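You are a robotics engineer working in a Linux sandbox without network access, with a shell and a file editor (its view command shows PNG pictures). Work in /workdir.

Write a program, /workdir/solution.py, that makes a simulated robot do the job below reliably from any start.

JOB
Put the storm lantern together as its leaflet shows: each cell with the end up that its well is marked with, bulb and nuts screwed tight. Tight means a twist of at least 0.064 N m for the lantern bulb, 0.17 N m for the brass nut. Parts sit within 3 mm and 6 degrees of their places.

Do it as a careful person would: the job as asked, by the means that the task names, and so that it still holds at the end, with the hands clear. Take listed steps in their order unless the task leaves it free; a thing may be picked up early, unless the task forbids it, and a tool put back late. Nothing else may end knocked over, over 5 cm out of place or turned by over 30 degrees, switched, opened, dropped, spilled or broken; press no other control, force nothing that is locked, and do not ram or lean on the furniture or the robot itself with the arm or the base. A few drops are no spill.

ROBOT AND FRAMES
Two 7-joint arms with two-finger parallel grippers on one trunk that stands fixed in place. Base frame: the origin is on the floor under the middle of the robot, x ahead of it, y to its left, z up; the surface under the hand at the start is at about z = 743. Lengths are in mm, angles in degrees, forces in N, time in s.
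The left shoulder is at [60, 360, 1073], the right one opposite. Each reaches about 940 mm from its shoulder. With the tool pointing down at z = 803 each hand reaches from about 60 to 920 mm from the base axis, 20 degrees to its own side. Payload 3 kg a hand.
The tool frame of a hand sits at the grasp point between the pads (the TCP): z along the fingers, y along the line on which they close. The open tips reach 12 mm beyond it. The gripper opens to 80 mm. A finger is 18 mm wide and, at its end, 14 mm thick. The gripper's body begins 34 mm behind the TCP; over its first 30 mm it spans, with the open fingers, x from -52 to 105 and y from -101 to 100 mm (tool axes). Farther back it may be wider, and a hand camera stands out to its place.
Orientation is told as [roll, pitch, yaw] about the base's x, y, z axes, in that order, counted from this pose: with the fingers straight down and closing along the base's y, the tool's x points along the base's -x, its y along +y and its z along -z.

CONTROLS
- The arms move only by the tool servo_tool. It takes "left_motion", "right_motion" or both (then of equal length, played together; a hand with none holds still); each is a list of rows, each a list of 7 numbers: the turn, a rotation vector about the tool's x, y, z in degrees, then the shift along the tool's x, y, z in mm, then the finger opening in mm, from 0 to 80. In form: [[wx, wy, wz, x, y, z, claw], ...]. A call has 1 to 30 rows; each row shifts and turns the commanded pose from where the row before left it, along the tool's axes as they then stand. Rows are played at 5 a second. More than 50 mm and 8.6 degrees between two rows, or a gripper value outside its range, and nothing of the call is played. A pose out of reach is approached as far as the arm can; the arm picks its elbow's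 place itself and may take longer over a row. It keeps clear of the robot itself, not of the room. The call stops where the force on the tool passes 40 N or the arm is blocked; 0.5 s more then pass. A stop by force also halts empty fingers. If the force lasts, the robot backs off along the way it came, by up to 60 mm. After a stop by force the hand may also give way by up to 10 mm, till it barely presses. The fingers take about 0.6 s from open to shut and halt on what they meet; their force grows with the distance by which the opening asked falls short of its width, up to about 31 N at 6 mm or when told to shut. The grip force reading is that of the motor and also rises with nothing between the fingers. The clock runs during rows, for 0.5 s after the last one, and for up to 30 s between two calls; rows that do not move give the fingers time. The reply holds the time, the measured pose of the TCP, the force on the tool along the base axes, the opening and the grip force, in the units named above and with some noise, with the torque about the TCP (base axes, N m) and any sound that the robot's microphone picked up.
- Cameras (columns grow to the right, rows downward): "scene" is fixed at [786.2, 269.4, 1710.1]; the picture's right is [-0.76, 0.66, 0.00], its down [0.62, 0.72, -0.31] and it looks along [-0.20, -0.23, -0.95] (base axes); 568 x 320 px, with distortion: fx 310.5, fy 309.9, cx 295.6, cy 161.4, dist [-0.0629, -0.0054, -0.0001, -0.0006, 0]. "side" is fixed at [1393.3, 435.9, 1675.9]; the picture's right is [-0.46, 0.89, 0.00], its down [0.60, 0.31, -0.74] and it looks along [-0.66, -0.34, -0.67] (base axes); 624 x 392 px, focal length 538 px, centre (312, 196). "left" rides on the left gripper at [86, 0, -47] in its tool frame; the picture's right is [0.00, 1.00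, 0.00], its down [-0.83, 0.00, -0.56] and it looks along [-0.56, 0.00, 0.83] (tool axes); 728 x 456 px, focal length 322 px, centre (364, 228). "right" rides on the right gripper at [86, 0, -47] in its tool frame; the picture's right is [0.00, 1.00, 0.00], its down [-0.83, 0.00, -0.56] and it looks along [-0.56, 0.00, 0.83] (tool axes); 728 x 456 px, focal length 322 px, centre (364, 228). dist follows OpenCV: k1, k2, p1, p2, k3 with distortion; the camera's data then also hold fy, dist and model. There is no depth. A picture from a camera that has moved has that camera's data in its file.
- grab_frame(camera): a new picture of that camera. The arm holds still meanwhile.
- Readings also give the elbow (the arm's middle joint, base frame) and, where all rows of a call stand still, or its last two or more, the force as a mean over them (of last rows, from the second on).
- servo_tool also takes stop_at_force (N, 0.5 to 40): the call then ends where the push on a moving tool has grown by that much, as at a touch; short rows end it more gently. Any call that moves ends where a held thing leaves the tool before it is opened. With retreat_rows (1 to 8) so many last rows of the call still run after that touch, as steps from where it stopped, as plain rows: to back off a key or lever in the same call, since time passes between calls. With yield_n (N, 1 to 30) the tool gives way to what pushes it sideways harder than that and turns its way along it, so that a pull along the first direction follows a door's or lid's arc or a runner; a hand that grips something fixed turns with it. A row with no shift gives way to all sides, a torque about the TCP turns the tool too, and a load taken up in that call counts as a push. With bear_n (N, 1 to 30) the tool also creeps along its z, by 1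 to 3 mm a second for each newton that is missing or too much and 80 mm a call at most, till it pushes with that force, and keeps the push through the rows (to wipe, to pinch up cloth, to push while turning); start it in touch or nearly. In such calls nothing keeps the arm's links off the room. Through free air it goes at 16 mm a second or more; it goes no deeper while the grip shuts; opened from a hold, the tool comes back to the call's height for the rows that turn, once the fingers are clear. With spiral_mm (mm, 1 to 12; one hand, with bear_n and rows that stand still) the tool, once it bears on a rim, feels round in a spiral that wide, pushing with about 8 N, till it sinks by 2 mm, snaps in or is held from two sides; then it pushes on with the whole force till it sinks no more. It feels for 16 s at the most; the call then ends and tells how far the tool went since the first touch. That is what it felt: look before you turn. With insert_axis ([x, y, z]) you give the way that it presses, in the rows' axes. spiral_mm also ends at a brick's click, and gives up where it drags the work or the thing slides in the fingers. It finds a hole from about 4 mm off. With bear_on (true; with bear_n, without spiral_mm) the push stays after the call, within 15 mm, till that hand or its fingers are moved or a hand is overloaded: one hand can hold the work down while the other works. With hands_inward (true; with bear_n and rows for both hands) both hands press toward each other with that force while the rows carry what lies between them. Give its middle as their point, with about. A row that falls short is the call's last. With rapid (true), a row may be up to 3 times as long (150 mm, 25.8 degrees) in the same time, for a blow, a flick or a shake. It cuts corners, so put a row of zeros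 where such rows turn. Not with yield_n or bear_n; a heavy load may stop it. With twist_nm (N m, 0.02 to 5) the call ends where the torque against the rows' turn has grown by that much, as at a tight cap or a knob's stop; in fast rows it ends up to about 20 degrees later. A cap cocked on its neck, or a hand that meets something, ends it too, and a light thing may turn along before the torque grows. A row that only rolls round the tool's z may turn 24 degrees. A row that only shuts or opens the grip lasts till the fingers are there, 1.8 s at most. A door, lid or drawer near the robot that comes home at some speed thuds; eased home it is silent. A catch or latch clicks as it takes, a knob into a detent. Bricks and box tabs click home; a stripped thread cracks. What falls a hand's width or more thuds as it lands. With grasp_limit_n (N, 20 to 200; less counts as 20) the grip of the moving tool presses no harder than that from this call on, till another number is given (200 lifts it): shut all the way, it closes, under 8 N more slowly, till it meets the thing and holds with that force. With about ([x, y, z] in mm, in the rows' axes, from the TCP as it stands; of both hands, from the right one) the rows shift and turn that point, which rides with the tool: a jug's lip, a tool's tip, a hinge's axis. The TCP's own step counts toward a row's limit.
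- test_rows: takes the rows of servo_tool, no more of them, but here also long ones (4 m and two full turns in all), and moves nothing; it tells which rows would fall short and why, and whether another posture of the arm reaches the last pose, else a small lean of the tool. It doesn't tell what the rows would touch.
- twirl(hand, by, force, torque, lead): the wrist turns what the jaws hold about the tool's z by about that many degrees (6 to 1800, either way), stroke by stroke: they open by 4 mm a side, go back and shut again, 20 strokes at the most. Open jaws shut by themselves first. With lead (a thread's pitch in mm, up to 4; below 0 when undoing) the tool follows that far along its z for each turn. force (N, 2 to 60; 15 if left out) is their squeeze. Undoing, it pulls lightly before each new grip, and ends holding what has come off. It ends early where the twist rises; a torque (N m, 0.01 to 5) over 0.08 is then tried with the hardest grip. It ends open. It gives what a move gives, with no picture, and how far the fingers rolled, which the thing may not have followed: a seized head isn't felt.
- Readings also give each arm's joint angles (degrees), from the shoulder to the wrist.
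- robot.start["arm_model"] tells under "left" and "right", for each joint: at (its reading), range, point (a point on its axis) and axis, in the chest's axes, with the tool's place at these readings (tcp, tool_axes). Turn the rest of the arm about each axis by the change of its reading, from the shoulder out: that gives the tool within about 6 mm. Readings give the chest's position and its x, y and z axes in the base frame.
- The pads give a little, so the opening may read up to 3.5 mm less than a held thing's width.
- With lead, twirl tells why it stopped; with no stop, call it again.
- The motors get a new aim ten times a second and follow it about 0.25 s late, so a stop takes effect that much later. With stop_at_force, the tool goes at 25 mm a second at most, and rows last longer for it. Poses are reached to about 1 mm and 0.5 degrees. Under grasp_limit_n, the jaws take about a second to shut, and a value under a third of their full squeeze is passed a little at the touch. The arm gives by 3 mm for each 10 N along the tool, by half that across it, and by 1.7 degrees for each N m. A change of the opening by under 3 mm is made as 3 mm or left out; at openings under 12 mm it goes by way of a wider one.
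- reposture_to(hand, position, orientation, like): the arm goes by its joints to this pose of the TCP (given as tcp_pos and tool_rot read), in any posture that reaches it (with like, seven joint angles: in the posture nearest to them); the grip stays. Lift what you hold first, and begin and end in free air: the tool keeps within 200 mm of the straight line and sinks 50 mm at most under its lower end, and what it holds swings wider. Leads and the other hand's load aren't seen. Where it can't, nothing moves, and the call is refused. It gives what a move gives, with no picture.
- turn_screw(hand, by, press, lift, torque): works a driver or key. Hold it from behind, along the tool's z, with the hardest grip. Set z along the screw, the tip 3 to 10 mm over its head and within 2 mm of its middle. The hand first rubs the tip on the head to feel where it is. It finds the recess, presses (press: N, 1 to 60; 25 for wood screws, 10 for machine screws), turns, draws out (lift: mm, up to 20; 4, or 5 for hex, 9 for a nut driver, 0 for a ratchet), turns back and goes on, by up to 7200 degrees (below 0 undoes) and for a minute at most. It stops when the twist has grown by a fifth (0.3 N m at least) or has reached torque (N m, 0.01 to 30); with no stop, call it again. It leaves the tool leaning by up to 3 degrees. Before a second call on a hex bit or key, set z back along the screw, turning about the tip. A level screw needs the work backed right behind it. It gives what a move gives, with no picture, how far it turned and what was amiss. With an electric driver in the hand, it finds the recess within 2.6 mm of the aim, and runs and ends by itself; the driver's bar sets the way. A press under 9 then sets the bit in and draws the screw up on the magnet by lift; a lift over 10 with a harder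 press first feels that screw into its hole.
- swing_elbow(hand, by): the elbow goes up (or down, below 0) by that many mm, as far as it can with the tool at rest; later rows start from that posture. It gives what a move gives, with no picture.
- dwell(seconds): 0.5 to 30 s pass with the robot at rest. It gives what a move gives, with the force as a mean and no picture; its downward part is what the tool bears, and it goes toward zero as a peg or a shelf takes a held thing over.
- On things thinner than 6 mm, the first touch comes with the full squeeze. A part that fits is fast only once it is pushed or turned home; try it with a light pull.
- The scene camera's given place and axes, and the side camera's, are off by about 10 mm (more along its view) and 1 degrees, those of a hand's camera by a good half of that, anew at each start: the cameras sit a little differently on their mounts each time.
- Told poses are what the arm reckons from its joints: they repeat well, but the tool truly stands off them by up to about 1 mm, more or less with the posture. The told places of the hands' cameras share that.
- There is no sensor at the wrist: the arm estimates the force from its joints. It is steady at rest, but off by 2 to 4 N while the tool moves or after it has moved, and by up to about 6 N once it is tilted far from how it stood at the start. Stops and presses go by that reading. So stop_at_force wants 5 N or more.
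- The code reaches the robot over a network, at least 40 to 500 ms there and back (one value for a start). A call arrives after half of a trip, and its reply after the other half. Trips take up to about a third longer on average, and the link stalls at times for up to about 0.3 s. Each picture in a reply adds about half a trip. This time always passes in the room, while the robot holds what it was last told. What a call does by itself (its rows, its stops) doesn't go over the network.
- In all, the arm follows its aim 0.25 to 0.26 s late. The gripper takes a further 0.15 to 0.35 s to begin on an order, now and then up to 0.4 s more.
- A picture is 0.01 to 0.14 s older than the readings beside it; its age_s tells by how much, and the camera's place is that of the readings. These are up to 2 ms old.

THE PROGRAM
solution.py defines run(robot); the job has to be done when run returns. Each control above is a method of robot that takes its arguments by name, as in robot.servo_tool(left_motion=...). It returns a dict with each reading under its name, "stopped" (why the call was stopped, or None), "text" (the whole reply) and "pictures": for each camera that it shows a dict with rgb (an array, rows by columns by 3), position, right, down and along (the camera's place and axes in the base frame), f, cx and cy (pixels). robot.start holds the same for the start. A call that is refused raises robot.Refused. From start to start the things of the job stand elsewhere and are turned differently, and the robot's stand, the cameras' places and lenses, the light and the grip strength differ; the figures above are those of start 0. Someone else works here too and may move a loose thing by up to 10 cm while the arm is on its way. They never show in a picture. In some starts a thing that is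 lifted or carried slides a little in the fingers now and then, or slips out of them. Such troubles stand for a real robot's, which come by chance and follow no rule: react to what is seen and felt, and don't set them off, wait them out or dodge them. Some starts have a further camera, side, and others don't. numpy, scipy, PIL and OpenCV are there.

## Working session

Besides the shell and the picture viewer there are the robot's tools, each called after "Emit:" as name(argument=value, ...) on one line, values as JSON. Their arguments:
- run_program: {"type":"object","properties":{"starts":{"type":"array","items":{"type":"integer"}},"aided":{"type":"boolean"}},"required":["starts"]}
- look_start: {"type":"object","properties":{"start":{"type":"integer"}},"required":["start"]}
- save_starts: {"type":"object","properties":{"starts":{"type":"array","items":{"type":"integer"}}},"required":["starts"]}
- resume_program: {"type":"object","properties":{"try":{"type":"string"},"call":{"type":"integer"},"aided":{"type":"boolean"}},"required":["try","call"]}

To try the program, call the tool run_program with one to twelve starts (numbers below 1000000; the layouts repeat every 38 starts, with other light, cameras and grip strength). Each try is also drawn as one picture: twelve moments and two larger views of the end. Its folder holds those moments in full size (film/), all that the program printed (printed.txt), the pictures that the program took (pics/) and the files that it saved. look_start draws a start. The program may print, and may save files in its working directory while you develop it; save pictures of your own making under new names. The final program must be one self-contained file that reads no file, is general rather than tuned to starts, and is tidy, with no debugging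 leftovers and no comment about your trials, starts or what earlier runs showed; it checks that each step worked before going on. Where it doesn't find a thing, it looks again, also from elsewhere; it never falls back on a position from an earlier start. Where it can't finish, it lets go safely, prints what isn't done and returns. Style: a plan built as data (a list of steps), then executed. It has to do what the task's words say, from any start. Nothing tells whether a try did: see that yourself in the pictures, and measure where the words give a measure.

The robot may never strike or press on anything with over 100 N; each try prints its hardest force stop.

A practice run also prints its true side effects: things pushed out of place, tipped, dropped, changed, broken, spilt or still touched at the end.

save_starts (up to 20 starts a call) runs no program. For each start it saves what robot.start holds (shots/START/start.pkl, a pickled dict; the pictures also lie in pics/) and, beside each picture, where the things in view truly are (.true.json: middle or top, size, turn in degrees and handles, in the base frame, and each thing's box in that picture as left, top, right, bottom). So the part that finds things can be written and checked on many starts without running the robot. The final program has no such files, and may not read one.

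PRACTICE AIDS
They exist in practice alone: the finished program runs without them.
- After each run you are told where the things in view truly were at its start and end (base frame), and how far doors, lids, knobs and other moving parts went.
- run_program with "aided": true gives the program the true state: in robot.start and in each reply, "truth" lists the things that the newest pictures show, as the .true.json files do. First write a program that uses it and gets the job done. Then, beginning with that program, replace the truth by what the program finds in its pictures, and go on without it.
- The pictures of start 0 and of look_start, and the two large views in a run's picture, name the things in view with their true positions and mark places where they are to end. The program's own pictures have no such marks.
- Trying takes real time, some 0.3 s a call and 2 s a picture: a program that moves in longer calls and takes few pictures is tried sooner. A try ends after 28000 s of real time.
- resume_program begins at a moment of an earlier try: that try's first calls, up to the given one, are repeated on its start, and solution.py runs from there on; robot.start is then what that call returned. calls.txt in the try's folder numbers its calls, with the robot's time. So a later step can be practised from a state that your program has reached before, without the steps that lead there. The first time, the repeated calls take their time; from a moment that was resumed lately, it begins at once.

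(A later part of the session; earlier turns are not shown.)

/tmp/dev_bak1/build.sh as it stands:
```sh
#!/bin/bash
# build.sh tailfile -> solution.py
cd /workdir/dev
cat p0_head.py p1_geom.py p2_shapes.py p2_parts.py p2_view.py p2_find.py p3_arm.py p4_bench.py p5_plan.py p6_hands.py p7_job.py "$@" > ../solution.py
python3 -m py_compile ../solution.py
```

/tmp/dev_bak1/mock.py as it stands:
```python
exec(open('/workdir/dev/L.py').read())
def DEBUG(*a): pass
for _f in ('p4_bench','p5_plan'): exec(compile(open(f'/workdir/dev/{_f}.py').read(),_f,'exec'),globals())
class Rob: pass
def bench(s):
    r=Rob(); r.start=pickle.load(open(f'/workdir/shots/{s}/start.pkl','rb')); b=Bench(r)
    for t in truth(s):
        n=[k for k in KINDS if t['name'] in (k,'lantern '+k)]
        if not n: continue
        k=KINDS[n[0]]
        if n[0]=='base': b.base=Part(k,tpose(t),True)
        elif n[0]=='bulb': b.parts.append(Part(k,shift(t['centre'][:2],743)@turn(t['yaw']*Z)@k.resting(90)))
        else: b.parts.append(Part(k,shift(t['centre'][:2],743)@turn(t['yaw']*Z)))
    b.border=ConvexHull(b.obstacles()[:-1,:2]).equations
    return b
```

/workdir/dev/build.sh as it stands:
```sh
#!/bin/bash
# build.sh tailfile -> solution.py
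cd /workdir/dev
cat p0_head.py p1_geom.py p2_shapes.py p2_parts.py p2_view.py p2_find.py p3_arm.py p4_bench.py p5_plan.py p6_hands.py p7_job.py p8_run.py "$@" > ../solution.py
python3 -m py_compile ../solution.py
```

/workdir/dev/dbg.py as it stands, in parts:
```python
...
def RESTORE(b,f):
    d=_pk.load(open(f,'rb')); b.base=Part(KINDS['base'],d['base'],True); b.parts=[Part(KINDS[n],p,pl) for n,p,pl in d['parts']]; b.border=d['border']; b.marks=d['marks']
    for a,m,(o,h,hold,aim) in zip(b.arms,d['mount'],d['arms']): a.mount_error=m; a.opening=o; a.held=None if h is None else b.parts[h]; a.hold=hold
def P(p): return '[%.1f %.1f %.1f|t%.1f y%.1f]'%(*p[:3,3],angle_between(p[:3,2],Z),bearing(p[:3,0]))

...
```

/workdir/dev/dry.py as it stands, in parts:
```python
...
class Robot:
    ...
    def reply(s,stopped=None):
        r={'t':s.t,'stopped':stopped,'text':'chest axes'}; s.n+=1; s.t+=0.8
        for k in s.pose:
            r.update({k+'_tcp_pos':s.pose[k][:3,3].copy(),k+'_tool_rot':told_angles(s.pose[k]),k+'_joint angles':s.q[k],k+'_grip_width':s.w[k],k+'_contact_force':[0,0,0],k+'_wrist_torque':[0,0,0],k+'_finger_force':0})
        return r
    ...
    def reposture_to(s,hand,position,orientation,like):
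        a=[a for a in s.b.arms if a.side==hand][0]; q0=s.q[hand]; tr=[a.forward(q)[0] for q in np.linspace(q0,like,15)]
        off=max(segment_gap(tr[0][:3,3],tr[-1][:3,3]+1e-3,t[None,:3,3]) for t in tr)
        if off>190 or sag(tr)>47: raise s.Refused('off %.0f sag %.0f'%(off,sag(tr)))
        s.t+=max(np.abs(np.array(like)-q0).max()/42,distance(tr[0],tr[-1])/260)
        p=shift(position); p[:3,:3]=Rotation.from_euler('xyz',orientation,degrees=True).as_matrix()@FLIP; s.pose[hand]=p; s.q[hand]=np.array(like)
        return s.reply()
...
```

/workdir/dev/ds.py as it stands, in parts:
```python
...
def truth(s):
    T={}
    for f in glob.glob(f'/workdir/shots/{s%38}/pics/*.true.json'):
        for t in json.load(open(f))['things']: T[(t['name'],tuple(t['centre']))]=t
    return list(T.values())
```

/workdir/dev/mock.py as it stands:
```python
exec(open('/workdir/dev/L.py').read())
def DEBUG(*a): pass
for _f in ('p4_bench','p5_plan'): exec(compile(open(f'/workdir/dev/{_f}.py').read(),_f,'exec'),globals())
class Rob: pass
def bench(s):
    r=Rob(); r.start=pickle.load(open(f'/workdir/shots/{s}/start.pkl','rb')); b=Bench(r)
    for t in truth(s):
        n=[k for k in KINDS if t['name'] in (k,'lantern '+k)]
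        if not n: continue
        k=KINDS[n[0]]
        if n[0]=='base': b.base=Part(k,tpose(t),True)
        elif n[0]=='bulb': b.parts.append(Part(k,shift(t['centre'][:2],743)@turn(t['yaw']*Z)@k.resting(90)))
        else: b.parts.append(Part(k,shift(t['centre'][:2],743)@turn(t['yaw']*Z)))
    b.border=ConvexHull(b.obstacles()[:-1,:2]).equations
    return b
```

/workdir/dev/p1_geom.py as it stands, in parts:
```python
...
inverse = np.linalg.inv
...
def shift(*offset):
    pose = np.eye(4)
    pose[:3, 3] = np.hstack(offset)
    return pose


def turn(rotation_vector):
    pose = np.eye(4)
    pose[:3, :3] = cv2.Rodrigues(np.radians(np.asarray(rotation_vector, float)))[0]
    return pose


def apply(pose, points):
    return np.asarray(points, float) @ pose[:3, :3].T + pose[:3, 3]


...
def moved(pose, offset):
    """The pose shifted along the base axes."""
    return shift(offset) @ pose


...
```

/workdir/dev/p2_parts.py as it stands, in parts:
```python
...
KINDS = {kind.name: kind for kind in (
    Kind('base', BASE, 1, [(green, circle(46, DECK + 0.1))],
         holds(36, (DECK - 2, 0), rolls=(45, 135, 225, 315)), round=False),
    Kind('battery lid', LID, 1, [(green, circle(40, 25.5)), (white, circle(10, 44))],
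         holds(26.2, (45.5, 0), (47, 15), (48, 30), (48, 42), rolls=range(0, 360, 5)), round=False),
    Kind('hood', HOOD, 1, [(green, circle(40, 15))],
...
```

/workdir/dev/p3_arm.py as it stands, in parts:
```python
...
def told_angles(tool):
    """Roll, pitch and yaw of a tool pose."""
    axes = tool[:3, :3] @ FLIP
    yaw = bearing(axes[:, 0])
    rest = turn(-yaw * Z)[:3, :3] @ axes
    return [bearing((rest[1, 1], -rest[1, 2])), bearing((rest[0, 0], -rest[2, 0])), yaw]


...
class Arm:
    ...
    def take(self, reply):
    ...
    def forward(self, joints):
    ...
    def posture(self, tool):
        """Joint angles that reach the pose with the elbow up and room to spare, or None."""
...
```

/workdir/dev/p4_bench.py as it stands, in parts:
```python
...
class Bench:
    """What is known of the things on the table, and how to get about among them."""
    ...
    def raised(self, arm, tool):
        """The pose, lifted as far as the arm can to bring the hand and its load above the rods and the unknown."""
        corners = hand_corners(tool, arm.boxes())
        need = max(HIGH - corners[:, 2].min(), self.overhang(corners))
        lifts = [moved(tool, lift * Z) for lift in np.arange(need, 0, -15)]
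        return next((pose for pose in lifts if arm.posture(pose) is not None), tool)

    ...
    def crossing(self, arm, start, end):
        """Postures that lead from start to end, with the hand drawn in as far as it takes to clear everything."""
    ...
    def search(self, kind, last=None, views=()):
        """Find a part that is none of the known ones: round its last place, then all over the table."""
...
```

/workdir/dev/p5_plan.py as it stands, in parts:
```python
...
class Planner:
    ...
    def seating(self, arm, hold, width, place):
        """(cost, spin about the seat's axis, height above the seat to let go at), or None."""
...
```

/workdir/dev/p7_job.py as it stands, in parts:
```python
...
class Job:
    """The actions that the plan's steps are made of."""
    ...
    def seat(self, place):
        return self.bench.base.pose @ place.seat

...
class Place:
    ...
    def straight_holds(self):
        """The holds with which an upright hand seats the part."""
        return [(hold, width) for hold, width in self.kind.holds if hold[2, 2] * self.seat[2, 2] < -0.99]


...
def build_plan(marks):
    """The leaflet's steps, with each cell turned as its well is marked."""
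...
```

Emit:
run_program(starts=[2,6,10,13], aided=true)

```text
start 2: the program ran to its end; ended at 414 s after 243 calls; force stops 0; side effects: none; picture: runs/031_start2/film.png
truly, at the start (base frame, mm): lantern base middle [499.0, -63.0, 829.0], turned -17.0 degrees; lantern cell middle [796.0, 126.0, 774.0], turned -99.0 degrees; lantern cell middle [610.0, 157.0, 774.0], turned -119.0 degrees; lantern cell middle [851.0, 45.0, 774.0], turned 8.0 degrees; lantern cell middle [691.0, 130.0, 774.0], turned -131.0 degrees; battery lid middle [721.0, -51.0, 765.0], turned 102.0 degrees; reflector cone middle [412.0, 131.0, 751.0], turned 176.0 degrees; lantern globe middle [333.0, 119.0, 781.0], turned 6.0 degrees; lantern hood middle [333.0, -25.0, 770.0], turned 97.0 degrees; lantern bulb middle [490.0, 73.0, 758.0], turned -170.0 degrees; brass nut middle [487.0, 163.0, 751.0], turned -137.0 degrees; brass nut middle [645.0, 73.0, 751.0], turned 10.0 degrees; storm lantern leaflet middle [664.0, -317.0, 873.0], turned -172.0 degrees; spinner crank middle [700.0, -514.0, 1028.0], turned to 0.0 degrees (shut 0.0, open 360.0); salad oil bottle middle [880.0, -520.0, 999.0], turned 80.0 degrees; salad spinner middle [700.0, -673.0, 980.0], turned 90.0 degrees
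truly, at the end (base frame, mm): lantern base middle [499.0, -63.0, 829.0], turned -17.0 degrees; lantern cell middle [484.0, -34.0, 780.0], turned 58.0 degrees; lantern cell middle [471.0, -78.0, 780.0], turned 146.0 degrees; lantern cell middle [582.0, 130.0, 774.0], turned 80.0 degrees; lantern cell middle [528.0, -47.0, 780.0], turned 20.0 degrees; battery lid middle [721.0, -51.0, 765.0], turned 102.0 degrees; reflector cone middle [412.0, 131.0, 751.0], turned 176.0 degrees; lantern globe middle [333.0, 119.0, 781.0], turned 6.0 degrees; lantern hood middle [333.0, -25.0, 770.0], turned 97.0 degrees; lantern bulb middle [490.0, 73.0, 758.0], turned -170.0 degrees; brass nut middle [487.0, 163.0, 751.0], turned -137.0 degrees; brass nut middle [645.0, 73.0, 751.0], turned 10.0 degrees; spinner crank middle [700.0, -514.0, 1028.0], turned to 0.0 degrees (shut 0.0, open 360.0)
truly, parts that move: spinner crank turns from 0 (shut) to 360 (open) degrees: 0 at the start, 0 to 0 on the way, 0 at the end
Trouble as I put in a cell with its minus end up: the right arm stopped (right hand): the arm was blocked (hand on something outside); the commanded pose is now the measured one.
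Trouble as I put in a cell with its minus end up: it found no way there; nothing moved.
Trouble as I put in a cell with its minus end up: it found no way there; nothing moved.
Trouble as I put in a cell with its minus end up: it found no way there; nothing moved.
Trouble as I put in a cell with its minus end up: it found no way there; nothing moved.
Not done: put in a cell with its minus end up; press that cell home; put on the battery lid; put on the reflector cone; set the bulb in its socket; screw the bulb tight; put on the globe; put on the hood; set the first nut on its rod; run the first nut down; set the second nut on its rod; screw the second nut tight; screw the first nut tight; check that the second nut is still tight.
real 601 cpu 42

start 6: the program ran to its end; ended at 619 s after 358 calls; force stops 0; side effects: none; picture: runs/031_start6/film.png
truly, at the start (base frame, mm): lantern base middle [578.0, -148.0, 829.0], turned 121.0 degrees; lantern cell middle [725.0, 33.0, 774.0], turned -147.0 degrees; lantern cell middle [402.0, 31.0, 774.0], turned 66.0 degrees; lantern cell middle [813.0, 70.0, 774.0], turned -65.0 degrees; lantern cell middle [650.0, 3.0, 774.0], turned 151.0 degrees; battery lid middle [757.0, -114.0, 765.0], turned -30.0 degrees; reflector cone middle [717.0, 110.0, 751.0], turned -148.0 degrees; lantern globe middle [303.0, 67.0, 781.0], turned -111.0 degrees; lantern hood middle [386.0, -147.0, 770.0], turned -110.0 degrees; lantern bulb middle [571.0, 148.0, 758.0], turned 66.0 degrees; brass nut middle [356.0, 162.0, 751.0], turned -157.0 degrees; brass nut middle [534.0, -3.0, 751.0], turned -146.0 degrees; storm lantern leaflet middle [646.0, -386.0, 873.0], turned -172.0 degrees; spinner crank middle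 [750.0, -564.0, 1028.0], turned to 0.0 degrees (shut 0.0, open 360.0)
truly, at the end (base frame, mm): lantern base middle [578.0, -148.0, 829.0], turned 122.0 degrees; lantern cell middle [586.0, -117.0, 780.0], turned 139.0 degrees; lantern cell middle [547.0, -141.0, 780.0], turned -3.0 degrees; lantern cell middle [570.0, -180.0, 780.0], turned 146.0 degrees; lantern cell middle [610.0, -155.0, 780.0], turned -97.0 degrees; battery lid middle [578.0, -147.0, 813.0], turned -58.0 degrees; reflector cone middle [578.0, -147.0, 825.0], turned -42.0 degrees; lantern globe middle [303.0, 67.0, 781.0], turned -111.0 degrees; lantern hood middle [386.0, -147.0, 770.0], turned -110.0 degrees; lantern bulb middle [582.0, 114.0, 758.0], turned 60.0 degrees; brass nut middle [356.0, 162.0, 751.0], turned -157.0 degrees; brass nut middle [534.0, -3.0, 751.0], turned -146.0 degrees
truly, parts that move: spinner crank turns from 0 (shut) to 360 (open) degrees: 0 at the start, 0 to 0 on the way, 0 at the end
Trouble as I put in a cell with its minus end up: the right arm stopped in row 7 (right hand): the arm was blocked; the commanded pose is now the measured one.
Trouble as I put in a cell with its minus end up: the right arm stopped in row 21 (right hand): the arm was blocked; the commanded pose is now the measured one.
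Trouble as I put in a cell with its minus end up: the right arm stopped in row 2 (right hand): the arm was blocked; the commanded pose is now the measured one.
Trouble as I set the bulb in its socket: it found no way there; nothing moved.
Trouble as I set the bulb in its socket: it found no way there; nothing moved.
Trouble as I set the bulb in its socket: it found no way there; nothing moved.
Trouble as I set the bulb in its socket: it found no way there; nothing moved.
Trouble as I set the bulb in its socket: it found no way there; nothing moved.
Not done: set the bulb in its socket; screw the bulb tight; put on the globe; put on the hood; set the first nut on its rod; run the first nut down; set the second nut on its rod; screw the second nut tight; screw the first nut tight; check that the second nut is still tight.
real 869 cpu 54

start 10: the program ran to its end; ended at 394 s after 205 calls; force stops 3, the hardest at 121 N; side effects: none; picture: runs/031_start10/film.png
truly, at the start (base frame, mm): lantern base middle [535.0, -58.0, 829.0], turned 104.0 degrees; lantern cell middle [759.0, 110.0, 774.0], turned 144.0 degrees; lantern cell middle [412.0, 206.0, 774.0], turned 10.0 degrees; lantern cell middle [820.0, 118.0, 774.0], turned 107.0 degrees; lantern cell middle [678.0, 50.0, 774.0], turned 142.0 degrees; battery lid middle [722.0, -70.0, 765.0], turned 29.0 degrees; reflector cone middle [644.0, 165.0, 751.0], turned -68.0 degrees; lantern globe middle [490.0, 120.0, 781.0], turned 60.0 degrees; lantern hood middle [326.0, -49.0, 770.0], turned -63.0 degrees; lantern bulb middle [600.0, 79.0, 758.0], turned -10.0 degrees; brass nut middle [299.0, 166.0, 751.0], turned 86.0 degrees; brass nut middle [291.0, 98.0, 751.0], turned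 32.0 degrees; storm lantern leaflet middle [650.0, -321.0, 873.0], turned -171.0 degrees; spinner crank middle [700.0, -514.0, 1028.0], turned to 0.0 degrees (shut 0.0, open 360.0)
truly, at the end (base frame, mm): lantern base middle [535.0, -58.0, 829.0], turned 103.0 degrees; lantern cell middle [721.0, 90.0, 774.0], turned -6.0 degrees; lantern cell middle [562.0, -75.0, 780.0], turned 29.0 degrees; lantern cell middle [820.0, 118.0, 774.0], turned 107.0 degrees; lantern cell middle [507.0, -42.0, 780.0], turned 49.0 degrees; battery lid middle [722.0, -70.0, 765.0], turned 29.0 degrees; reflector cone middle [644.0, 165.0, 751.0], turned -68.0 degrees; lantern globe middle [490.0, 120.0, 781.0], turned 60.0 degrees; lantern hood middle [326.0, -49.0, 770.0], turned -63.0 degrees; lantern bulb middle [600.0, 79.0, 758.0], turned -10.0 degrees; brass nut middle [299.0, 166.0, 751.0], turned 86.0 degrees; brass nut middle [291.0, 98.0, 751.0], turned 32.0 degrees; spinner crank middle [700.0, -514.0, 1028.0], turned to 0.0 degrees (shut 0.0, open 360.0)
truly, parts that move: spinner crank turns from 0 (shut) to 360 (open) degrees: 0 at the start, 0 to 0 on the way, 0 at the end
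Trouble as I put in a cell with its minus end up: the right arm stopped (right hand): the arm was blocked (hand on something outside); the commanded pose is now the measured one.
Trouble as I put in a cell with its minus end up: the right arm stopped (right hand): the force on the tool passed its limit at 121 N (the readings are from after the stop); the commanded pose is now the measured one.
Trouble as I put in a cell with its minus end up: the right arm stopped (right hand): the arm was blocked (hand on something outside); the commanded pose is now the measured one.
Trouble as I put in a cell with its minus end up: the right arm stopped (right hand): the force on the tool passed its limit at 55 N (the readings are from after the stop); the commanded pose is now the measured one.
Trouble as I put in a cell with its minus end up: the right arm stopped (right hand): the force on the tool passed its limit at 102 N (the readings are from after the stop); the commanded pose is now the measured one.
Not done: put in a cell with its minus end up; press that cell home; put in a cell with its minus end up; press that cell home; put on the battery lid; put on the reflector cone; set the bulb in its socket; screw the bulb tight; put on the globe; put on the hood; set the first nut on its rod; run the first nut down; set the second nut on its rod; screw the second nut tight; screw the first nut tight; check that the second nut is still tight.
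real 555 cpu 50

start 13: the program ran to its end; ended at 413 s after 231 calls; force stops 0; side effects: none; picture: runs/031_start13/film.png
truly, at the start (base frame, mm): lantern base middle [578.0, -145.0, 829.0], turned 150.0 degrees; lantern cell middle [806.0, 97.0, 774.0], turned 149.0 degrees; lantern cell middle [623.0, 29.0, 774.0], turned 37.0 degrees; lantern cell middle [833.0, -213.0, 774.0], turned -131.0 degrees; lantern cell middle [790.0, -15.0, 774.0], turned 97.0 degrees; battery lid middle [788.0, -109.0, 765.0], turned -175.0 degrees; reflector cone middle [696.0, 27.0, 751.0], turned 127.0 degrees; lantern globe middle [395.0, 17.0, 781.0], turned 174.0 degrees; lantern hood middle [346.0, -121.0, 770.0], turned -119.0 degrees; lantern bulb middle [520.0, -24.0, 758.0], turned -162.0 degrees; brass nut middle [542.0, 68.0, 751.0], turned 103.0 degrees; brass nut middle [405.0, 91.0, 751.0], turned -147.0 degrees; storm lantern leaflet middle [575.0, -421.0, 873.0], turned -173.0 degrees; spinner crank middle [750.0, -614.0, 1028.0], turned to 0.0 degrees (shut 0.0, open 360.0); salad oil bottle middle [930.0, -620.0, 999.0], turned 80.0 degrees
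truly, at the end (base frame, mm): lantern base middle [578.0, -145.0, 829.0], turned 150.0 degrees; lantern cell middle [570.0, -113.0, 780.0], turned 156.0 degrees; lantern cell middle [547.0, -153.0, 780.0], turned -3.0 degrees; lantern cell middle [609.0, -136.0, 780.0], turned 69.0 degrees; lantern cell middle [620.0, -30.0, 774.0], turned -6.0 degrees; battery lid middle [788.0, -109.0, 765.0], turned -175.0 degrees; reflector cone middle [696.0, 27.0, 751.0], turned 127.0 degrees; lantern globe middle [395.0, 17.0, 781.0], turned 174.0 degrees; lantern hood middle [346.0, -121.0, 770.0], turned -119.0 degrees; lantern bulb middle [520.0, -24.0, 758.0], turned -162.0 degrees; brass nut middle [542.0, 68.0, 751.0], turned 103.0 degrees; brass nut middle [405.0, 91.0, 751.0], turned -147.0 degrees
truly, parts that move: spinner crank turns from 0 (shut) to 360 (open) degrees: 0 at the start, 0 to 0 on the way, 0 at the end
Trouble as I put in a cell with its minus end up: it found no way there; nothing moved.
Trouble as I put in a cell with its minus end up: it found no way there; nothing moved.
Trouble as I put in a cell with its minus end up: it found no way there; nothing moved.
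Trouble as I put in a cell with its minus end up: it found no way there; nothing moved.
Trouble as I put in a cell with its minus end up: it found no way there; nothing moved.
Not done: put in a cell with its minus end up; press that cell home; put on the battery lid; put on the reflector cone; set the bulb in its socket; screw the bulb tight; put on the globe; put on the hood; set the first nut on its rod; run the first nut down; set the second nut on its rod; screw the second nut tight; screw the first nut tight; check that the second nut is still tight.
real 590 cpu 46
```

```bash
cd /workdir/runs; for s in 2 6 10 13; do echo == $s; grep -E -B4 "TROUBLE" 031_start$s/log.txt | grep -vE "regard|closed|pick look|CALL" | cut -c1-250 | head -14; done; grep -n -i -m3 -A1 "refus\|no way" 031_start13/calls.txt | cut -c1-400
```

```text
== 2
309 #49 meeting [689.9 33.6 892.2|t107.3 y-90.3] [690.0 -10.0 903.0|t104.0 y90.0]
318 #49 went left [15, 34, 0, 99, 86, 68, 50] [689.6 33.3 973.1|t107.4 y-90.9] 0.39
330 #50 TROUBLE the right arm stopped (right hand): the arm was blocked (hand on something outside); the commanded pose is now the measured one @ swing:858 < travel:969 < pass_on:1523 < fetch:1573 < enter:1672 < put_in:1770 < attempt:1937
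--
361 #53 pass [0.01 0.   1.  ] [ 0.03 -0.31  0.19] 0.77
373 #54 went left [-7, -44, 0, 135, 0, 89, -7] [369.9 400.0 1229.7|t179.9 y-179.9] 0.32
375 #54 TROUBLE it found no way there; nothing moved @ _answer:54 < call:68 < f:2007 < swing:854 < travel:969 < go:987 < go_over:990 < approach:1634 < enter:1677 < put_in:1770 < attempt:1937
377 #54 TROUBLE it found no way there; nothing moved @ _answer:54 < call:68 < f:2007 < swing:854 < travel:969 < go:987 < go_over:990 < approach:1634 < enter:1677 < put_in:1770 < attempt:1937
380 #54 TROUBLE it found no way there; nothing moved @ _answer:54 < call:68 < f:2007 < swing:854 < travel:969 < go:987 < go_over:990 < approach:1634 < enter:1677 < put_in:1770 < attempt:1937
384 #54 TROUBLE it found no way there; nothing moved @ _answer:54 < call:68 < f:2007 < swing:854 < travel:969 < go:987 < go_over:990 < approach:1634 < enter:1677 < put_in:1770 < attempt:1937
== 6
312 #49 meeting [419.6 -3.1 902.5|t97.6 y162.6] [420.0 -50.0 903.0|t90.0 y-180.0]
321 #49 went left [22, 2, 3, 142, 94, 77, -82] [419.2 -3.4 1031.2|t97.9 y162.2] 0.49
332 #50 went right [-3, -2, -2, 155, 86, 92, -3] [420.0 -180.6 1006.1|t90.3 y179.3] 0.47
334 #50 TROUBLE the right arm stopped in row 7 (right hand): the arm was blocked; the commanded pose is now the measured one @ move:833 < creep:843 < travel:972 < pass_on:1523 < fetch:1573 < enter:1672 < put_in:1770 < attempt:1937
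--
345 #50 went right [-7, -44, 0, 134, 0, 90, -7] [369.9 -399.8 1229.8|t179.9 y179.9] 0.3
346 #50 went left [23, 2, 1, 142, 94, 78, -82] [419.4 -3.5 1031.2|t97.3 y162.5] 0.21
356 #51 went right [-3, -2, -2, 155, 86, 92, -4] [419.2 -180.3 1005.8|t90.2 y179.0] 0.64
361 #51 TROUBLE the right arm stopped in row 21 (right hand): the arm was blocked; the commanded pose is now the measured one @ move:833 < creep:843 < travel:972 < pass_on:1523 < fetch:1573 < enter:1672 < put_in:1770 < attempt:1937
363 #51 TROUBLE the right arm stopped in row 2 (right hand): the arm was blocked; the commanded pose is now the measured one @ withdraw:1465 < back_off:1590 < recover:1744 < attempt:1936
--
578 #77 meeting [474.0 49.8 821.6|t139.1 y64.2] [465.0 30.0 833.0|t118.0 y115.9]
580 #77 TROUBLE it found no way there; nothing moved @ _answer:54 < call:68 < f:2007 < swing:854 < travel:969 < go:987 < pass_on:1519 < fetch:1573 < enter:1672 < start_thread:1799 < attempt:1937
583 #77 meeting [474.0 49.8 821.6|t139.1 y64.2] [465.0 30.0 833.0|t118.0 y115.9]
== 10
248 #38 meeting [689.8 39.0 972.0|t90.3 y-90.1] [690.0 -10.0 973.0|t90.0 y-153.4]
260 #38 went left [12, 37, -1, 99, 99, 83, 43] [690.5 38.7 988.8|t90.1 y-151.9] 0.77
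269 #39 TROUBLE the right arm stopped (right hand): the arm was blocked (hand on something outside); the commanded pose is now the measured one @ swing:858 < travel:969 < pass_on:1523 < fetch:1573 < enter:1672 < put_in:1770 < attempt:1937
--
280 #39 went right [-8, -44, 0, 134, 0, 90, -8] [370.0 -400.3 1230.1|t179.9 y-179.9] 0.32
282 #39 went left [12, 37, -1, 99, 98, 82, 44] [690.2 38.7 988.1|t90.4 y-63.6] 0.84
289 #40 TROUBLE the right arm stopped (right hand): the force on the tool passed its limit at 121 N (the readings are from after the stop); the commanded pose is now the measured one @ swing:858 < travel:969 < pass_on:1523 < fetch:1573 < enter:1672 <
--
300 #40 went right [-8, -44, 0, 135, 0, 89, -8] [369.7 -399.9 1230.1|t179.9 y-179.9] 0.33
302 #40 went left [12, 37, -1, 99, 98, 82, 43] [690.2 38.4 988.1|t90.4 y-109.9] 0.91
309 #41 TROUBLE the right arm stopped (right hand): the arm was blocked (hand on something outside); the commanded pose is now the measured one @ swing:858 < travel:969 < pass_on:1523 < fetch:1573 < enter:1672 < put_in:1770 < attempt:1937
--
321 #41 went right [-8, -44, 0, 134, 0, 90, -8] [369.8 -400.5 1230.1|t179.9 y180.0] 0.55
322 #41 went left [12, 38, 0, 99, 98, 82, 43] [690.1 38.1 988.4|t90.1 y-58.2] 0.72
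== 13
351 #50 pass [0.01 0.   1.  ] [-0.08 -0.12 -0.17] 0.73
363 #51 went right [-8, -44, 0, 134, 0, 90, -7] [370.6 -399.7 1230.6|t179.8 y179.9] 0.9
364 #51 TROUBLE it found no way there; nothing moved @ _answer:54 < call:68 < f:2007 < swing:854 < travel:969 < go:987 < go_over:990 < approach:1634 < enter:1677 < put_in:1770 < attempt:1937
367 #51 TROUBLE it found no way there; nothing moved @ _answer:54 < call:68 < f:2007 < swing:854 < travel:969 < go:987 < go_over:990 < approach:1634 < enter:1677 < put_in:1770 < attempt:1937
371 #51 TROUBLE it found no way there; nothing moved @ _answer:54 < call:68 < f:2007 < swing:854 < travel:969 < go:987 < go_over:990 < approach:1634 < enter:1677 < put_in:1770 < attempt:1937
374 #51 TROUBLE it found no way there; nothing moved @ _answer:54 < call:68 < f:2007 < swing:854 < travel:969 < go:987 < go_over:990 < approach:1634 < enter:1677 < put_in:1770 < attempt:1937
377 #51 TROUBLE it found no way there; nothing moved @ _answer:54 < call:68 < f:2007 < swing:854 < travel:969 < go:987 < go_over:990 < approach:1634 < enter:1677 < put_in:1770 < attempt:1937
```

View /workdir/runs/031_start10/film.png

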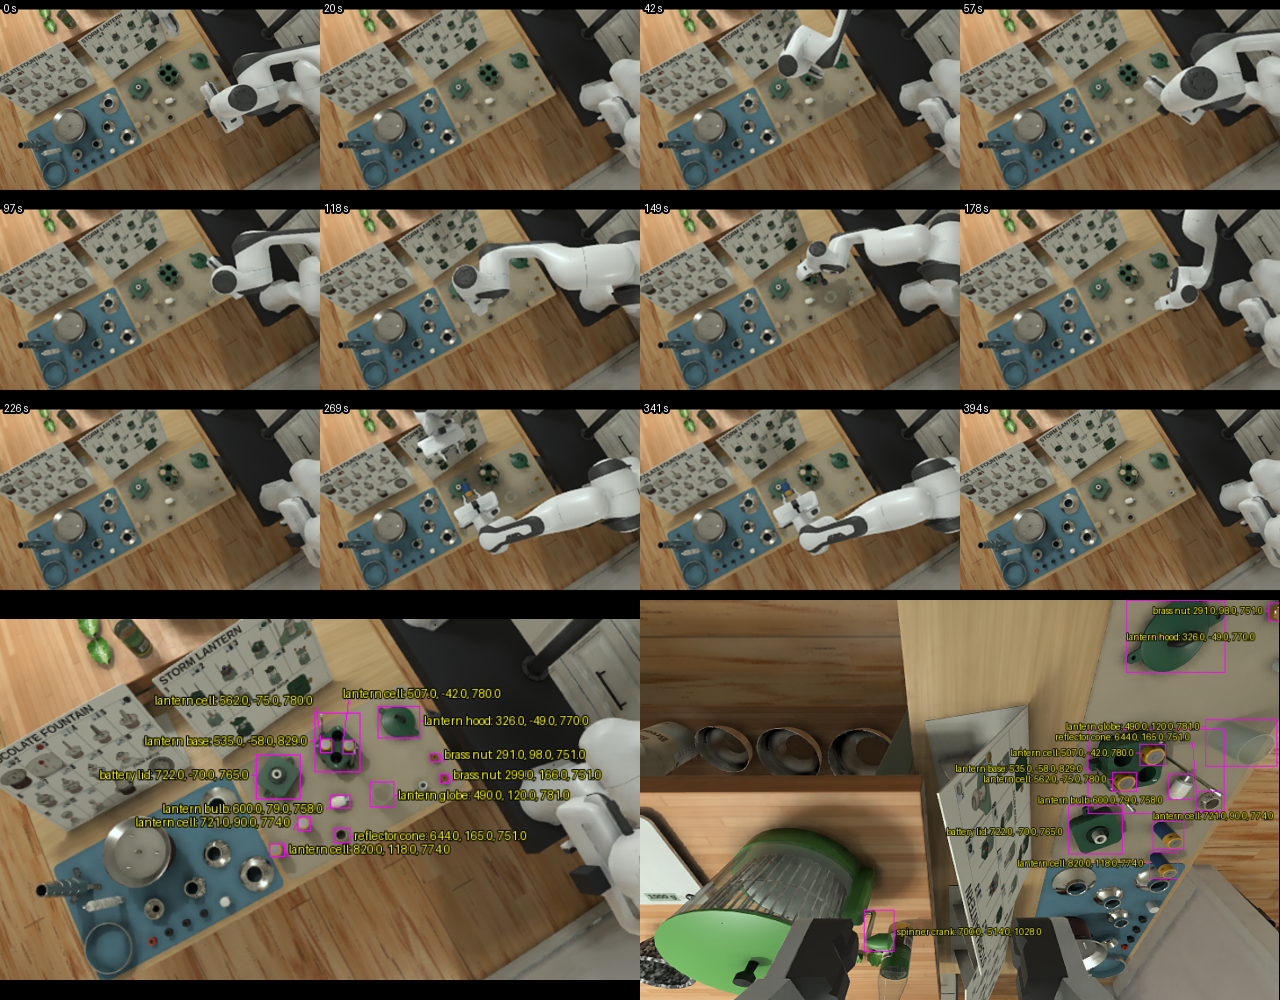

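```bash
cd /workdir/runs; sed -n '/#49/,$p' 031_start13/log.txt | cut -c1-150 | head -14; tail -32 031_start13/calls.txt | head -14 | cut -c1-330; echo; grep -B7 -m1 "no way" 031_start6/log.txt | cut -c1-150; grep -n "^ *3[23][0-9]" 031_start6/calls.txt | cut -c1-200 | head -12
```

```text
347 #49 pass [0.02 0.02 1.  ] [-0.82 -0.41 -1.59] 0.78
351 #50 pass [0.01 0.   1.  ] [-0.08 -0.12 -0.17] 0.73
355 #50 closed cell 32.5 31.2 [0.8 0.1 3.3]
359 #51 regard cell [ 0.32 -0.31 -0.56] [-0.56 -0.81  0.04] 0.68
363 #51 went right [-8, -44, 0, 134, 0, 90, -7] [370.6 -399.7 1230.6|t179.8 y179.9] 0.9
364 #51 TROUBLE it found no way there; nothing moved @ _answer:54 < call:68 < f:2007 < swing:854 < travel:969 < go:987 < go_over:990 < approach:1634 <
367 #51 TROUBLE it found no way there; nothing moved @ _answer:54 < call:68 < f:2007 < swing:854 < travel:969 < go:987 < go_over:990 < approach:1634 <
371 #51 TROUBLE it found no way there; nothing moved @ _answer:54 < call:68 < f:2007 < swing:854 < travel:969 < go:987 < go_over:990 < approach:1634 <
374 #51 TROUBLE it found no way there; nothing moved @ _answer:54 < call:68 < f:2007 < swing:854 < travel:969 < go:987 < go_over:990 < approach:1634 <
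377 #51 TROUBLE it found no way there; nothing moved @ _answer:54 < call:68 < f:2007 < swing:854 < travel:969 < go:987 < go_over:990 < approach:1634 <
390 #51 went left [33, 27, 2, 93, -2, 60, -173] [620.3 -30.5 991.6|t179.1 y-29.0] 0.31
399 #52 regard cell [ 0.81 -0.2  -0.53] [ 0.04 -0.74  0.02] 0.69
413 #52 went left [-7, -44, 0, 134, 0, 89, -7] [369.8 400.3 1229.7|t179.9 y-179.9] 0.47
195 351.4 s servo_tool
196 351.5 s grab_frame
197 353.9 s servo_tool
198 355.1 s servo_tool
199 356.4 s servo_tool
200 358.6 s servo_tool
201 358.6 s grab_frame
202 360.2 s servo_tool
203 363.2 s reposture_to
204 364.5 s servo_tool
205 366.3 s dwell
206 367.3 s servo_tool
207 369.6 s dwell
208 370.6 s servo_tool

556 #74 route bulb left [560.5 123.2 757.5|t89.8 y72.0] 19.84 30.2 True False
565 #74 went left [27, 10, -4, 125, 1, 45, 89] [568.2 142.3 948.8|t180.0 y-113.5] 0.54
565 #75 pick look bulb [560.2 123.5 757.8|t90.1 y-120.7] 0.83
572 #76 pick look bulb [560.4 123.1 758.6|t90.4 y-116.4] 0.78
577 #76 closed bulb 29.1 28.6 [0.8 0.3 0.4]
578 #77 regard bulb [ 0.92 -0.17 -0.38] [ 0.01  0.72 -0.31] 0.79
578 #77 meeting [474.0 49.8 821.6|t139.1 y64.2] [465.0 30.0 833.0|t118.0 y115.9]
580 #77 TROUBLE it found no way there; nothing moved @ _answer:54 < call:68 < f:2007 < swing:854 < travel:969 < go:987 < pass_on:1519 < fetch:1573 < e
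320:320 555.7 s servo_tool
321:321 555.7 s grab_frame
322:322 557.9 s servo_tool
323:323 564.7 s reposture_to
324:324 564.7 s grab_frame
325:325 571.4 s servo_tool
326:326 572.5 s servo_tool
327:327 572.6 s grab_frame
328:328 575.0 s servo_tool
329:329 576.7 s servo_tool
330:330 578.1 s servo_tool
331:331 578.1 s grab_frame
```

```bash
cd /workdir/dev; grep -E "meeting|route" ../runs/031_start13/log.txt | tail -2; cat > t8.py <<'E'
def run(robot):
    b=Bench(robot); _B[:]=[b]
    try:
        RESTORE(b,'/workdir/runs/031_start13/k06.pkl'); job=Job(b); h=job.hands
        a=b.arms[0]; print(P(a.tool),a.joints,a.width); a.opening=0.
        place=build_plan(b.marks)[6].place; hold,w=place.straight_holds()[0]
        a.held=[p for p in b.parts if p.kind.name=='cell' and not p.placed][0]; a.hold=hold
        _,spin,drop=h.planner.seating(a,hold,w,place)
        goal=b.raised(a,moved(job.seat(place)@turn(spin*Z),86*Z)@inverse(hold)); end=a.posture(goal)
        way=b.crossing(a,a.joints,end); print(P(goal)); [print(q.round()) for q in way]
        q0=a.joints; q1=way[1] if np.abs(way[1]-q0).max()>.5 else way[2]
        for s in np.linspace(0,1,9): print(P(a.forward(q0+s*(q1-q0))[0]))
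        for s in (1,.75,.5,.25,.1):
            q=q0+s*(q1-q0); t=a.forward(q)[0]
            try:
                a.take(robot.reposture_to(hand='left',position=t[:3,3].tolist(),orientation=told_angles(t),like=q.tolist())); print(s,'ok',a.joints,a.reply['text'][-300:]); break
            except robot.Refused as e: print(s,e)
    except Exception: print(_tb.format_exc()[-700:])
E
./build.sh dbg.py t8.py
```

```text
305 #44 route cell right [789.6 -14.4 742.6|t0.3 y0.0] 29.37 32.4 True False
326 #47 meeting [464.6 -55.4 961.7|t89.3 y173.7] [465.0 -10.0 973.0|t104.0 y-8.0]
```

Emit:
resume_program(try="031_start13", call=204)

```text
start 13: the program ran to its end; ended at 372 s after 2 calls; force stops 0; side effects: ln cell is still touched; picture: runs/032_start13/film.png
truly, at the start (base frame, mm): lantern base middle [578.0, -145.0, 829.0], turned 150.0 degrees; lantern cell middle [806.0, 97.0, 774.0], turned 149.0 degrees; lantern cell middle [623.0, 29.0, 774.0], turned 37.0 degrees; lantern cell middle [833.0, -213.0, 774.0], turned -131.0 degrees; lantern cell middle [790.0, -15.0, 774.0], turned 97.0 degrees; battery lid middle [788.0, -109.0, 765.0], turned -175.0 degrees; reflector cone middle [696.0, 27.0, 751.0], turned 127.0 degrees; lantern globe middle [395.0, 17.0, 781.0], turned 174.0 degrees; lantern hood middle [346.0, -121.0, 770.0], turned -119.0 degrees; lantern bulb middle [520.0, -24.0, 758.0], turned -162.0 degrees; brass nut middle [542.0, 68.0, 751.0], turned 103.0 degrees; brass nut middle [405.0, 91.0, 751.0], turned -147.0 degrees; storm lantern leaflet middle [575.0, -421.0, 873.0], turned -173.0 degrees; spinner crank middle [750.0, -614.0, 1028.0], turned to 0.0 degrees (shut 0.0, open 360.0); salad oil bottle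 middle [930.0, -620.0, 999.0], turned 80.0 degrees
truly, at the end (base frame, mm): lantern base middle [578.0, -145.0, 829.0], turned 150.0 degrees; lantern cell middle [570.0, -113.0, 780.0], turned 156.0 degrees; lantern cell middle [547.0, -153.0, 780.0], turned -3.0 degrees; lantern cell middle [609.0, -136.0, 780.0], turned 69.0 degrees; lantern cell middle [528.0, -153.0, 972.0], turned 114.0 degrees; battery lid middle [788.0, -109.0, 765.0], turned -175.0 degrees; reflector cone middle [696.0, 27.0, 751.0], turned 127.0 degrees; lantern globe middle [395.0, 17.0, 781.0], turned 174.0 degrees; lantern hood middle [346.0, -121.0, 770.0], turned -119.0 degrees; lantern bulb middle [520.0, -24.0, 758.0], turned -162.0 degrees; brass nut middle [542.0, 68.0, 751.0], turned 103.0 degrees; brass nut middle [405.0, 91.0, 751.0], turned -147.0 degrees; storm lantern leaflet middle [574.0, -427.0, 873.0], turned -172.0 degrees
truly, parts that move: spinner crank turns from 0 (shut) to 360 (open) degrees: 0 at the start, 0 to 0 on the way, 0 at the end
[464.4 -10.7 1026.4|t102.4 y-6.2] [ 16.2   1.3  11.7 140.1 105.1  62.3  98. ] 32.5
[586.6 -176.1 992.0|t180.0 y20.0]
[ 16.   1.  12. 140. 105.  62.  98.]
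[ 16.   1.  12. 140. 105.  62.  98.]
[  46.   42.    0.   67.    0.   70. -115.]
[  46.   42.    0.   67.    0.   70. -115.]
[465.1 -10.3 1026.4|t102.4 y-6.2]
[469.6 -45.7 1031.6|t107.0 y-40.5]
[475.3 -74.2 1030.3|t113.4 y-126.4]
[484.0 -97.1 1023.8|t121.6 y-175.8]
[496.8 -115.4 1013.8|t131.2 y156.8]
[514.3 -130.9 1003.0|t142.0 y127.8]
[536.1 -145.1 993.9|t153.9 y92.1]
[560.9 -159.7 989.4|t166.6 y54.4]
[586.5 -176.1 992.0|t180.0 y20.0]
1 it found no way there; nothing moved
0.75 ok [ 38.   32.1   3.2  85.5  26.2  68.2 -61.5] , 0.4]
right_wrist_torque: [-0.3, 0.15, -0.02]
right_grip_width: 48.8
right_finger_force: 0.0
right_joint angles: [-7.8, -43.8, 0.4, 134.3, 0.1, 89.7, -7.4]
right_elbow: [-98.0, -337.9, 1357.6]
chest position: [0.1, -0.0, 1073.1]
chest axes: [[1.0, 0.0, -0.0001], [0.0, 1.0, 0.0], [0.0001, 0.0, 1.0]]
```

```bash
cd /workdir/runs; python3 - <<'E'
import re,numpy as np
for s in (2,6,10,13):
    last={};out=[]
    for l in open(f'031_start{s}/log.txt'):
        m=re.search(r'went (\w+) \[([^\]]*)\]',l)
        if m:
            q=np.array(eval(m[2]))
            if m[1] in last: out.append(np.abs(q-last[m[1]]))
            last[m[1]]=q
    out=np.array(out); print(s,out.max(0),sorted(out[:,6])[-6:])
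E
grep -E "went right" 031_start2/log.txt | tail -4; grep -E "went left" 031_start6/log.txt | tail -3
```

```text
2 [ 55  89  11  78 103  65 185] [np.int64(93), np.int64(93), np.int64(97), np.int64(115), np.int64(130), np.int64(185)]
6 [ 55  90  12  78 108  49 252] [np.int64(132), np.int64(136), np.int64(145), np.int64(149), np.int64(229), np.int64(252)]
10 [ 64  89  11  79 101  57 170] [np.int64(83), np.int64(92), np.int64(97), np.int64(120), np.int64(127), np.int64(170)]
13 [ 54  90  11  79 116  50 272] [np.int64(96), np.int64(106), np.int64(110), np.int64(166), np.int64(187), np.int64(272)]
340 #50 went right [-6, -44, -1, 134, 0, 90, -7] [369.6 -400.1 1230.4|t179.8 y179.8] 0.57
352 #51 went right [7, 21, 2, 112, 85, 74, 108] [645.3 -95.5 1024.9|t103.7 y8.0] 0.68
391 #54 went right [43, 33, 0, 82, 0, 64, 28] [579.5 130.1 992.4|t179.6 y-164.8] 0.34
414 #55 went right [-7, -44, 0, 134, 0, 90, -7] [370.1 -399.2 1230.0|t179.7 y179.9] 0.81
565 #74 went left [27, 10, -4, 125, 1, 45, 89] [568.2 142.3 948.8|t180.0 y-113.5] 0.54
600 #77 went left [25, 12, 1, 122, 0, 45, -4] [574.2 113.2 953.1|t179.0 y150.0] 0.33
619 #78 went left [-7, -44, 0, 134, 0, 90, -7] [369.5 400.1 1229.8|t179.8 y180.0] 0.55
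```

```bash
cat > /tmp/r3.py <<'E'
exec(open('/workdir/dev/mock.py').read())
print([ (t['name'],t['size'],t['foot_top_z']) for t in truth(2) if not any(t['name'] in (k,'lantern '+k) for k in KINDS)])
for s in range(38):
    b=bench(s); out=[]
    for t in truth(s):
        if any(t['name'] in (k,'lantern '+k) for k in KINDS) or t['foot_top_z'][1]<860: continue
        g=np.mgrid[-.5:.51:.1,-.5:.51:.1].reshape(2,-1).T*t['size'][:2]
        if 'spinner' in t['name'] and 'crank' not in t['name']: g=g[np.hypot(*g.T)<=t['size'][0]/2]
        c=apply(shift(t['centre'])@turn(t['yaw']*Z),np.c_[g,np.zeros(len(g))])
        o=(c[:,:2]@b.border[:,:2].T+b.border[:,2]).max(1)
        out.append('%s %d,%d top%d o%d'%(t['name'][-7:],*t['centre'][:2],t['foot_top_z'][1]-743,o.min()))
    print(s,'; '.join(out))
E
python3 /tmp/r3.py
```

```text
Traceback (most recent call last):
  File "/tmp/r3.py", line 2, in <module>
    print([ (t['name'],t['size'],t['foot_top_z']) for t in truth(2) if not any(t['name'] in (k,'lantern '+k) for k in KINDS)])
                       ~^^^^^^^^
KeyError: 'size'
```

```bash
cd /workdir/dev; python3 - <<'E'
exec(open('/workdir/dev/mock.py').read())
for t in truth(2):
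    if 'leaflet' in t['name'] or 'spinner' in t['name']: print(t)
E
```

```text
{'name': 'storm lantern leaflet', 'centre': [664.0, -317.0, 873.0], 'size': [420.0, 193.0, 265.0], 'yaw': -172.0, 'tilt': 0, 'foot_top_z': [740.0, 1005.0], 'box': [0, 165, 113, 377]}
{'name': 'spinner crank', 'centre': [700.0, -514.0, 1028.0], 'handles': [[700.0, -506.0, 1035.0]], 'moves': 'turns', 'axis': [0.0, 1.0, 0.0], 'pivot': [700.0, -546.0, 985.0], 'now': 0.0, 'shut_open': [0.0, 360.0]}
{'name': 'salad spinner', 'centre': [700.0, -673.0, 980.0], 'size': [250.0, 236.0, 160.0], 'yaw': 90.0, 'tilt': 0, 'foot_top_z': [900.0, 1060.0]}
```

```bash
cat > /tmp/r3.py <<'E'
exec(open('/workdir/dev/mock.py').read())
for s in range(38):
    b=bench(s); out=[]
    for t in truth(s):
        if any(t['name'] in (k,'lantern '+k) for k in KINDS): continue
        top=t['foot_top_z'][1] if 'size' in t else t['centre'][2]+25
        if top<860: continue
        size=np.array(t.get('size',(40,50,0)))
        g=np.mgrid[-.5:.51:.1,-.5:.51:.1].reshape(2,-1).T*size[:2]
        c=apply(shift(t['centre'])@turn(t.get('yaw',0)*Z),np.c_[g,np.zeros(len(g))])
        o=(c[:,:2]@b.border[:,:2].T+b.border[:,2]).max(1)
        if o.min()<450: out.append('%s %d,%d top%d o%d'%(t['name'][-7:],*t['centre'][:2],top-743,o.min()))
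    print(s,'; '.join(out))
E
python3 /tmp/r3.py
```

```text
0 leaflet 525,-369 top262 o84; r crank 700,-564 top310 o333
1 leaflet 490,-384 top262 o131
2 leaflet 664,-317 top262 o88; r crank 700,-514 top310 o368;  bottle 880,-520 top355 o385; spinner 700,-673 top317 o427
3 leaflet 536,-383 top262 o45;  bottle 880,-570 top355 o328
4 leaflet 731,-392 top262 o93; r crank 800,-564 top310 o378
5 leaflet 626,-319 top262 o57; r crank 750,-514 top310 o359
6 leaflet 646,-386 top262 o82; r crank 750,-564 top310 o346
7 leaflet 696,-329 top262 o117; r crank 750,-514 top310 o398
8 leaflet 586,-326 top262 o91; r crank 750,-514 top310 o371
9 
10 leaflet 650,-321 top262 o81; r crank 700,-514 top310 o357
11 leaflet 539,-476 top262 o101; r crank 750,-664 top310 o340
12 leaflet 613,-380 top262 o96; r crank 700,-564 top310 o364; lid 880,-570 top358 o403;  bottle 880,-570 top355 o387
13 leaflet 575,-421 top262 o75; r crank 750,-614 top310 o363;  bottle 930,-620 top355 o365
14 leaflet 618,-382 top262 o97; r crank 750,-564 top310 o375;  bottle 930,-570 top355 o397; lid 930,-570 top358 o414
15 leaflet 574,-290 top262 o68; r crank 700,-514 top310 o403;  bottle 880,-520 top355 o422
16 leaflet 603,-338 top262 o67; r crank 750,-514 top310 o305
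17 leaflet 561,-361 top262 o43;  bottle 930,-570 top355 o339
18 r crank 650,-464 top310 o325; leaflet 426,-287 top262 o91; lid 830,-470 top358 o345;  bottle 830,-470 top355 o329
19 leaflet 656,-434 top262 o102; spinner 750,-773 top317 o412
20 leaflet 626,-282 top262 o58; r crank 800,-464 top310 o341; ner lid 800,-630 top348 o384
21 leaflet 660,-409 top262 o72; r crank 750,-614 top310 o343
22 leaflet 602,-428 top262 o85; r crank 750,-614 top310 o325
23 leaflet 747,-304 top262 o87
24 r crank 650,-464 top310 o345; leaflet 422,-272 top262 o81;  bottle 830,-470 top355 o389; lid 830,-470 top358 o405
25 leaflet 683,-438 top262 o57; r crank 750,-614 top310 o304
26 leaflet 481,-344 top262 o69; r crank 700,-514 top310 o311;  bottle 880,-520 top355 o327; ner lid 700,-680 top348 o381
27 leaflet 504,-350 top262 o90; r crank 700,-514 top310 o365
28 leaflet 634,-413 top262 o105; r crank 750,-564 top310 o342
29 leaflet 609,-410 top262 o78; r crank 700,-564 top310 o354; lid 880,-570 top358 o445;  bottle 880,-570 top355 o428
30 leaflet 492,-345 top262 o63; r crank 700,-514 top310 o334;  bottle 880,-520 top355 o383; lid 880,-520 top358 o400
31 leaflet 666,-407 top262 o126; r crank 750,-564 top310 o360; lid 930,-570 top358 o395
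32 leaflet 523,-473 top262 o88
33 leaflet 652,-396 top262 o115; r crank 750,-564 top310 o369;  bottle 930,-570 top355 o381; lid 930,-570 top358 o396
34 
35 leaflet 587,-324 top262 o72; r crank 750,-514 top310 o361
36 leaflet 577,-341 top262 o79; r crank 750,-564 top310 o394
37 leaflet 505,-311 top262 o46; r crank 700,-514 top310 o321
```

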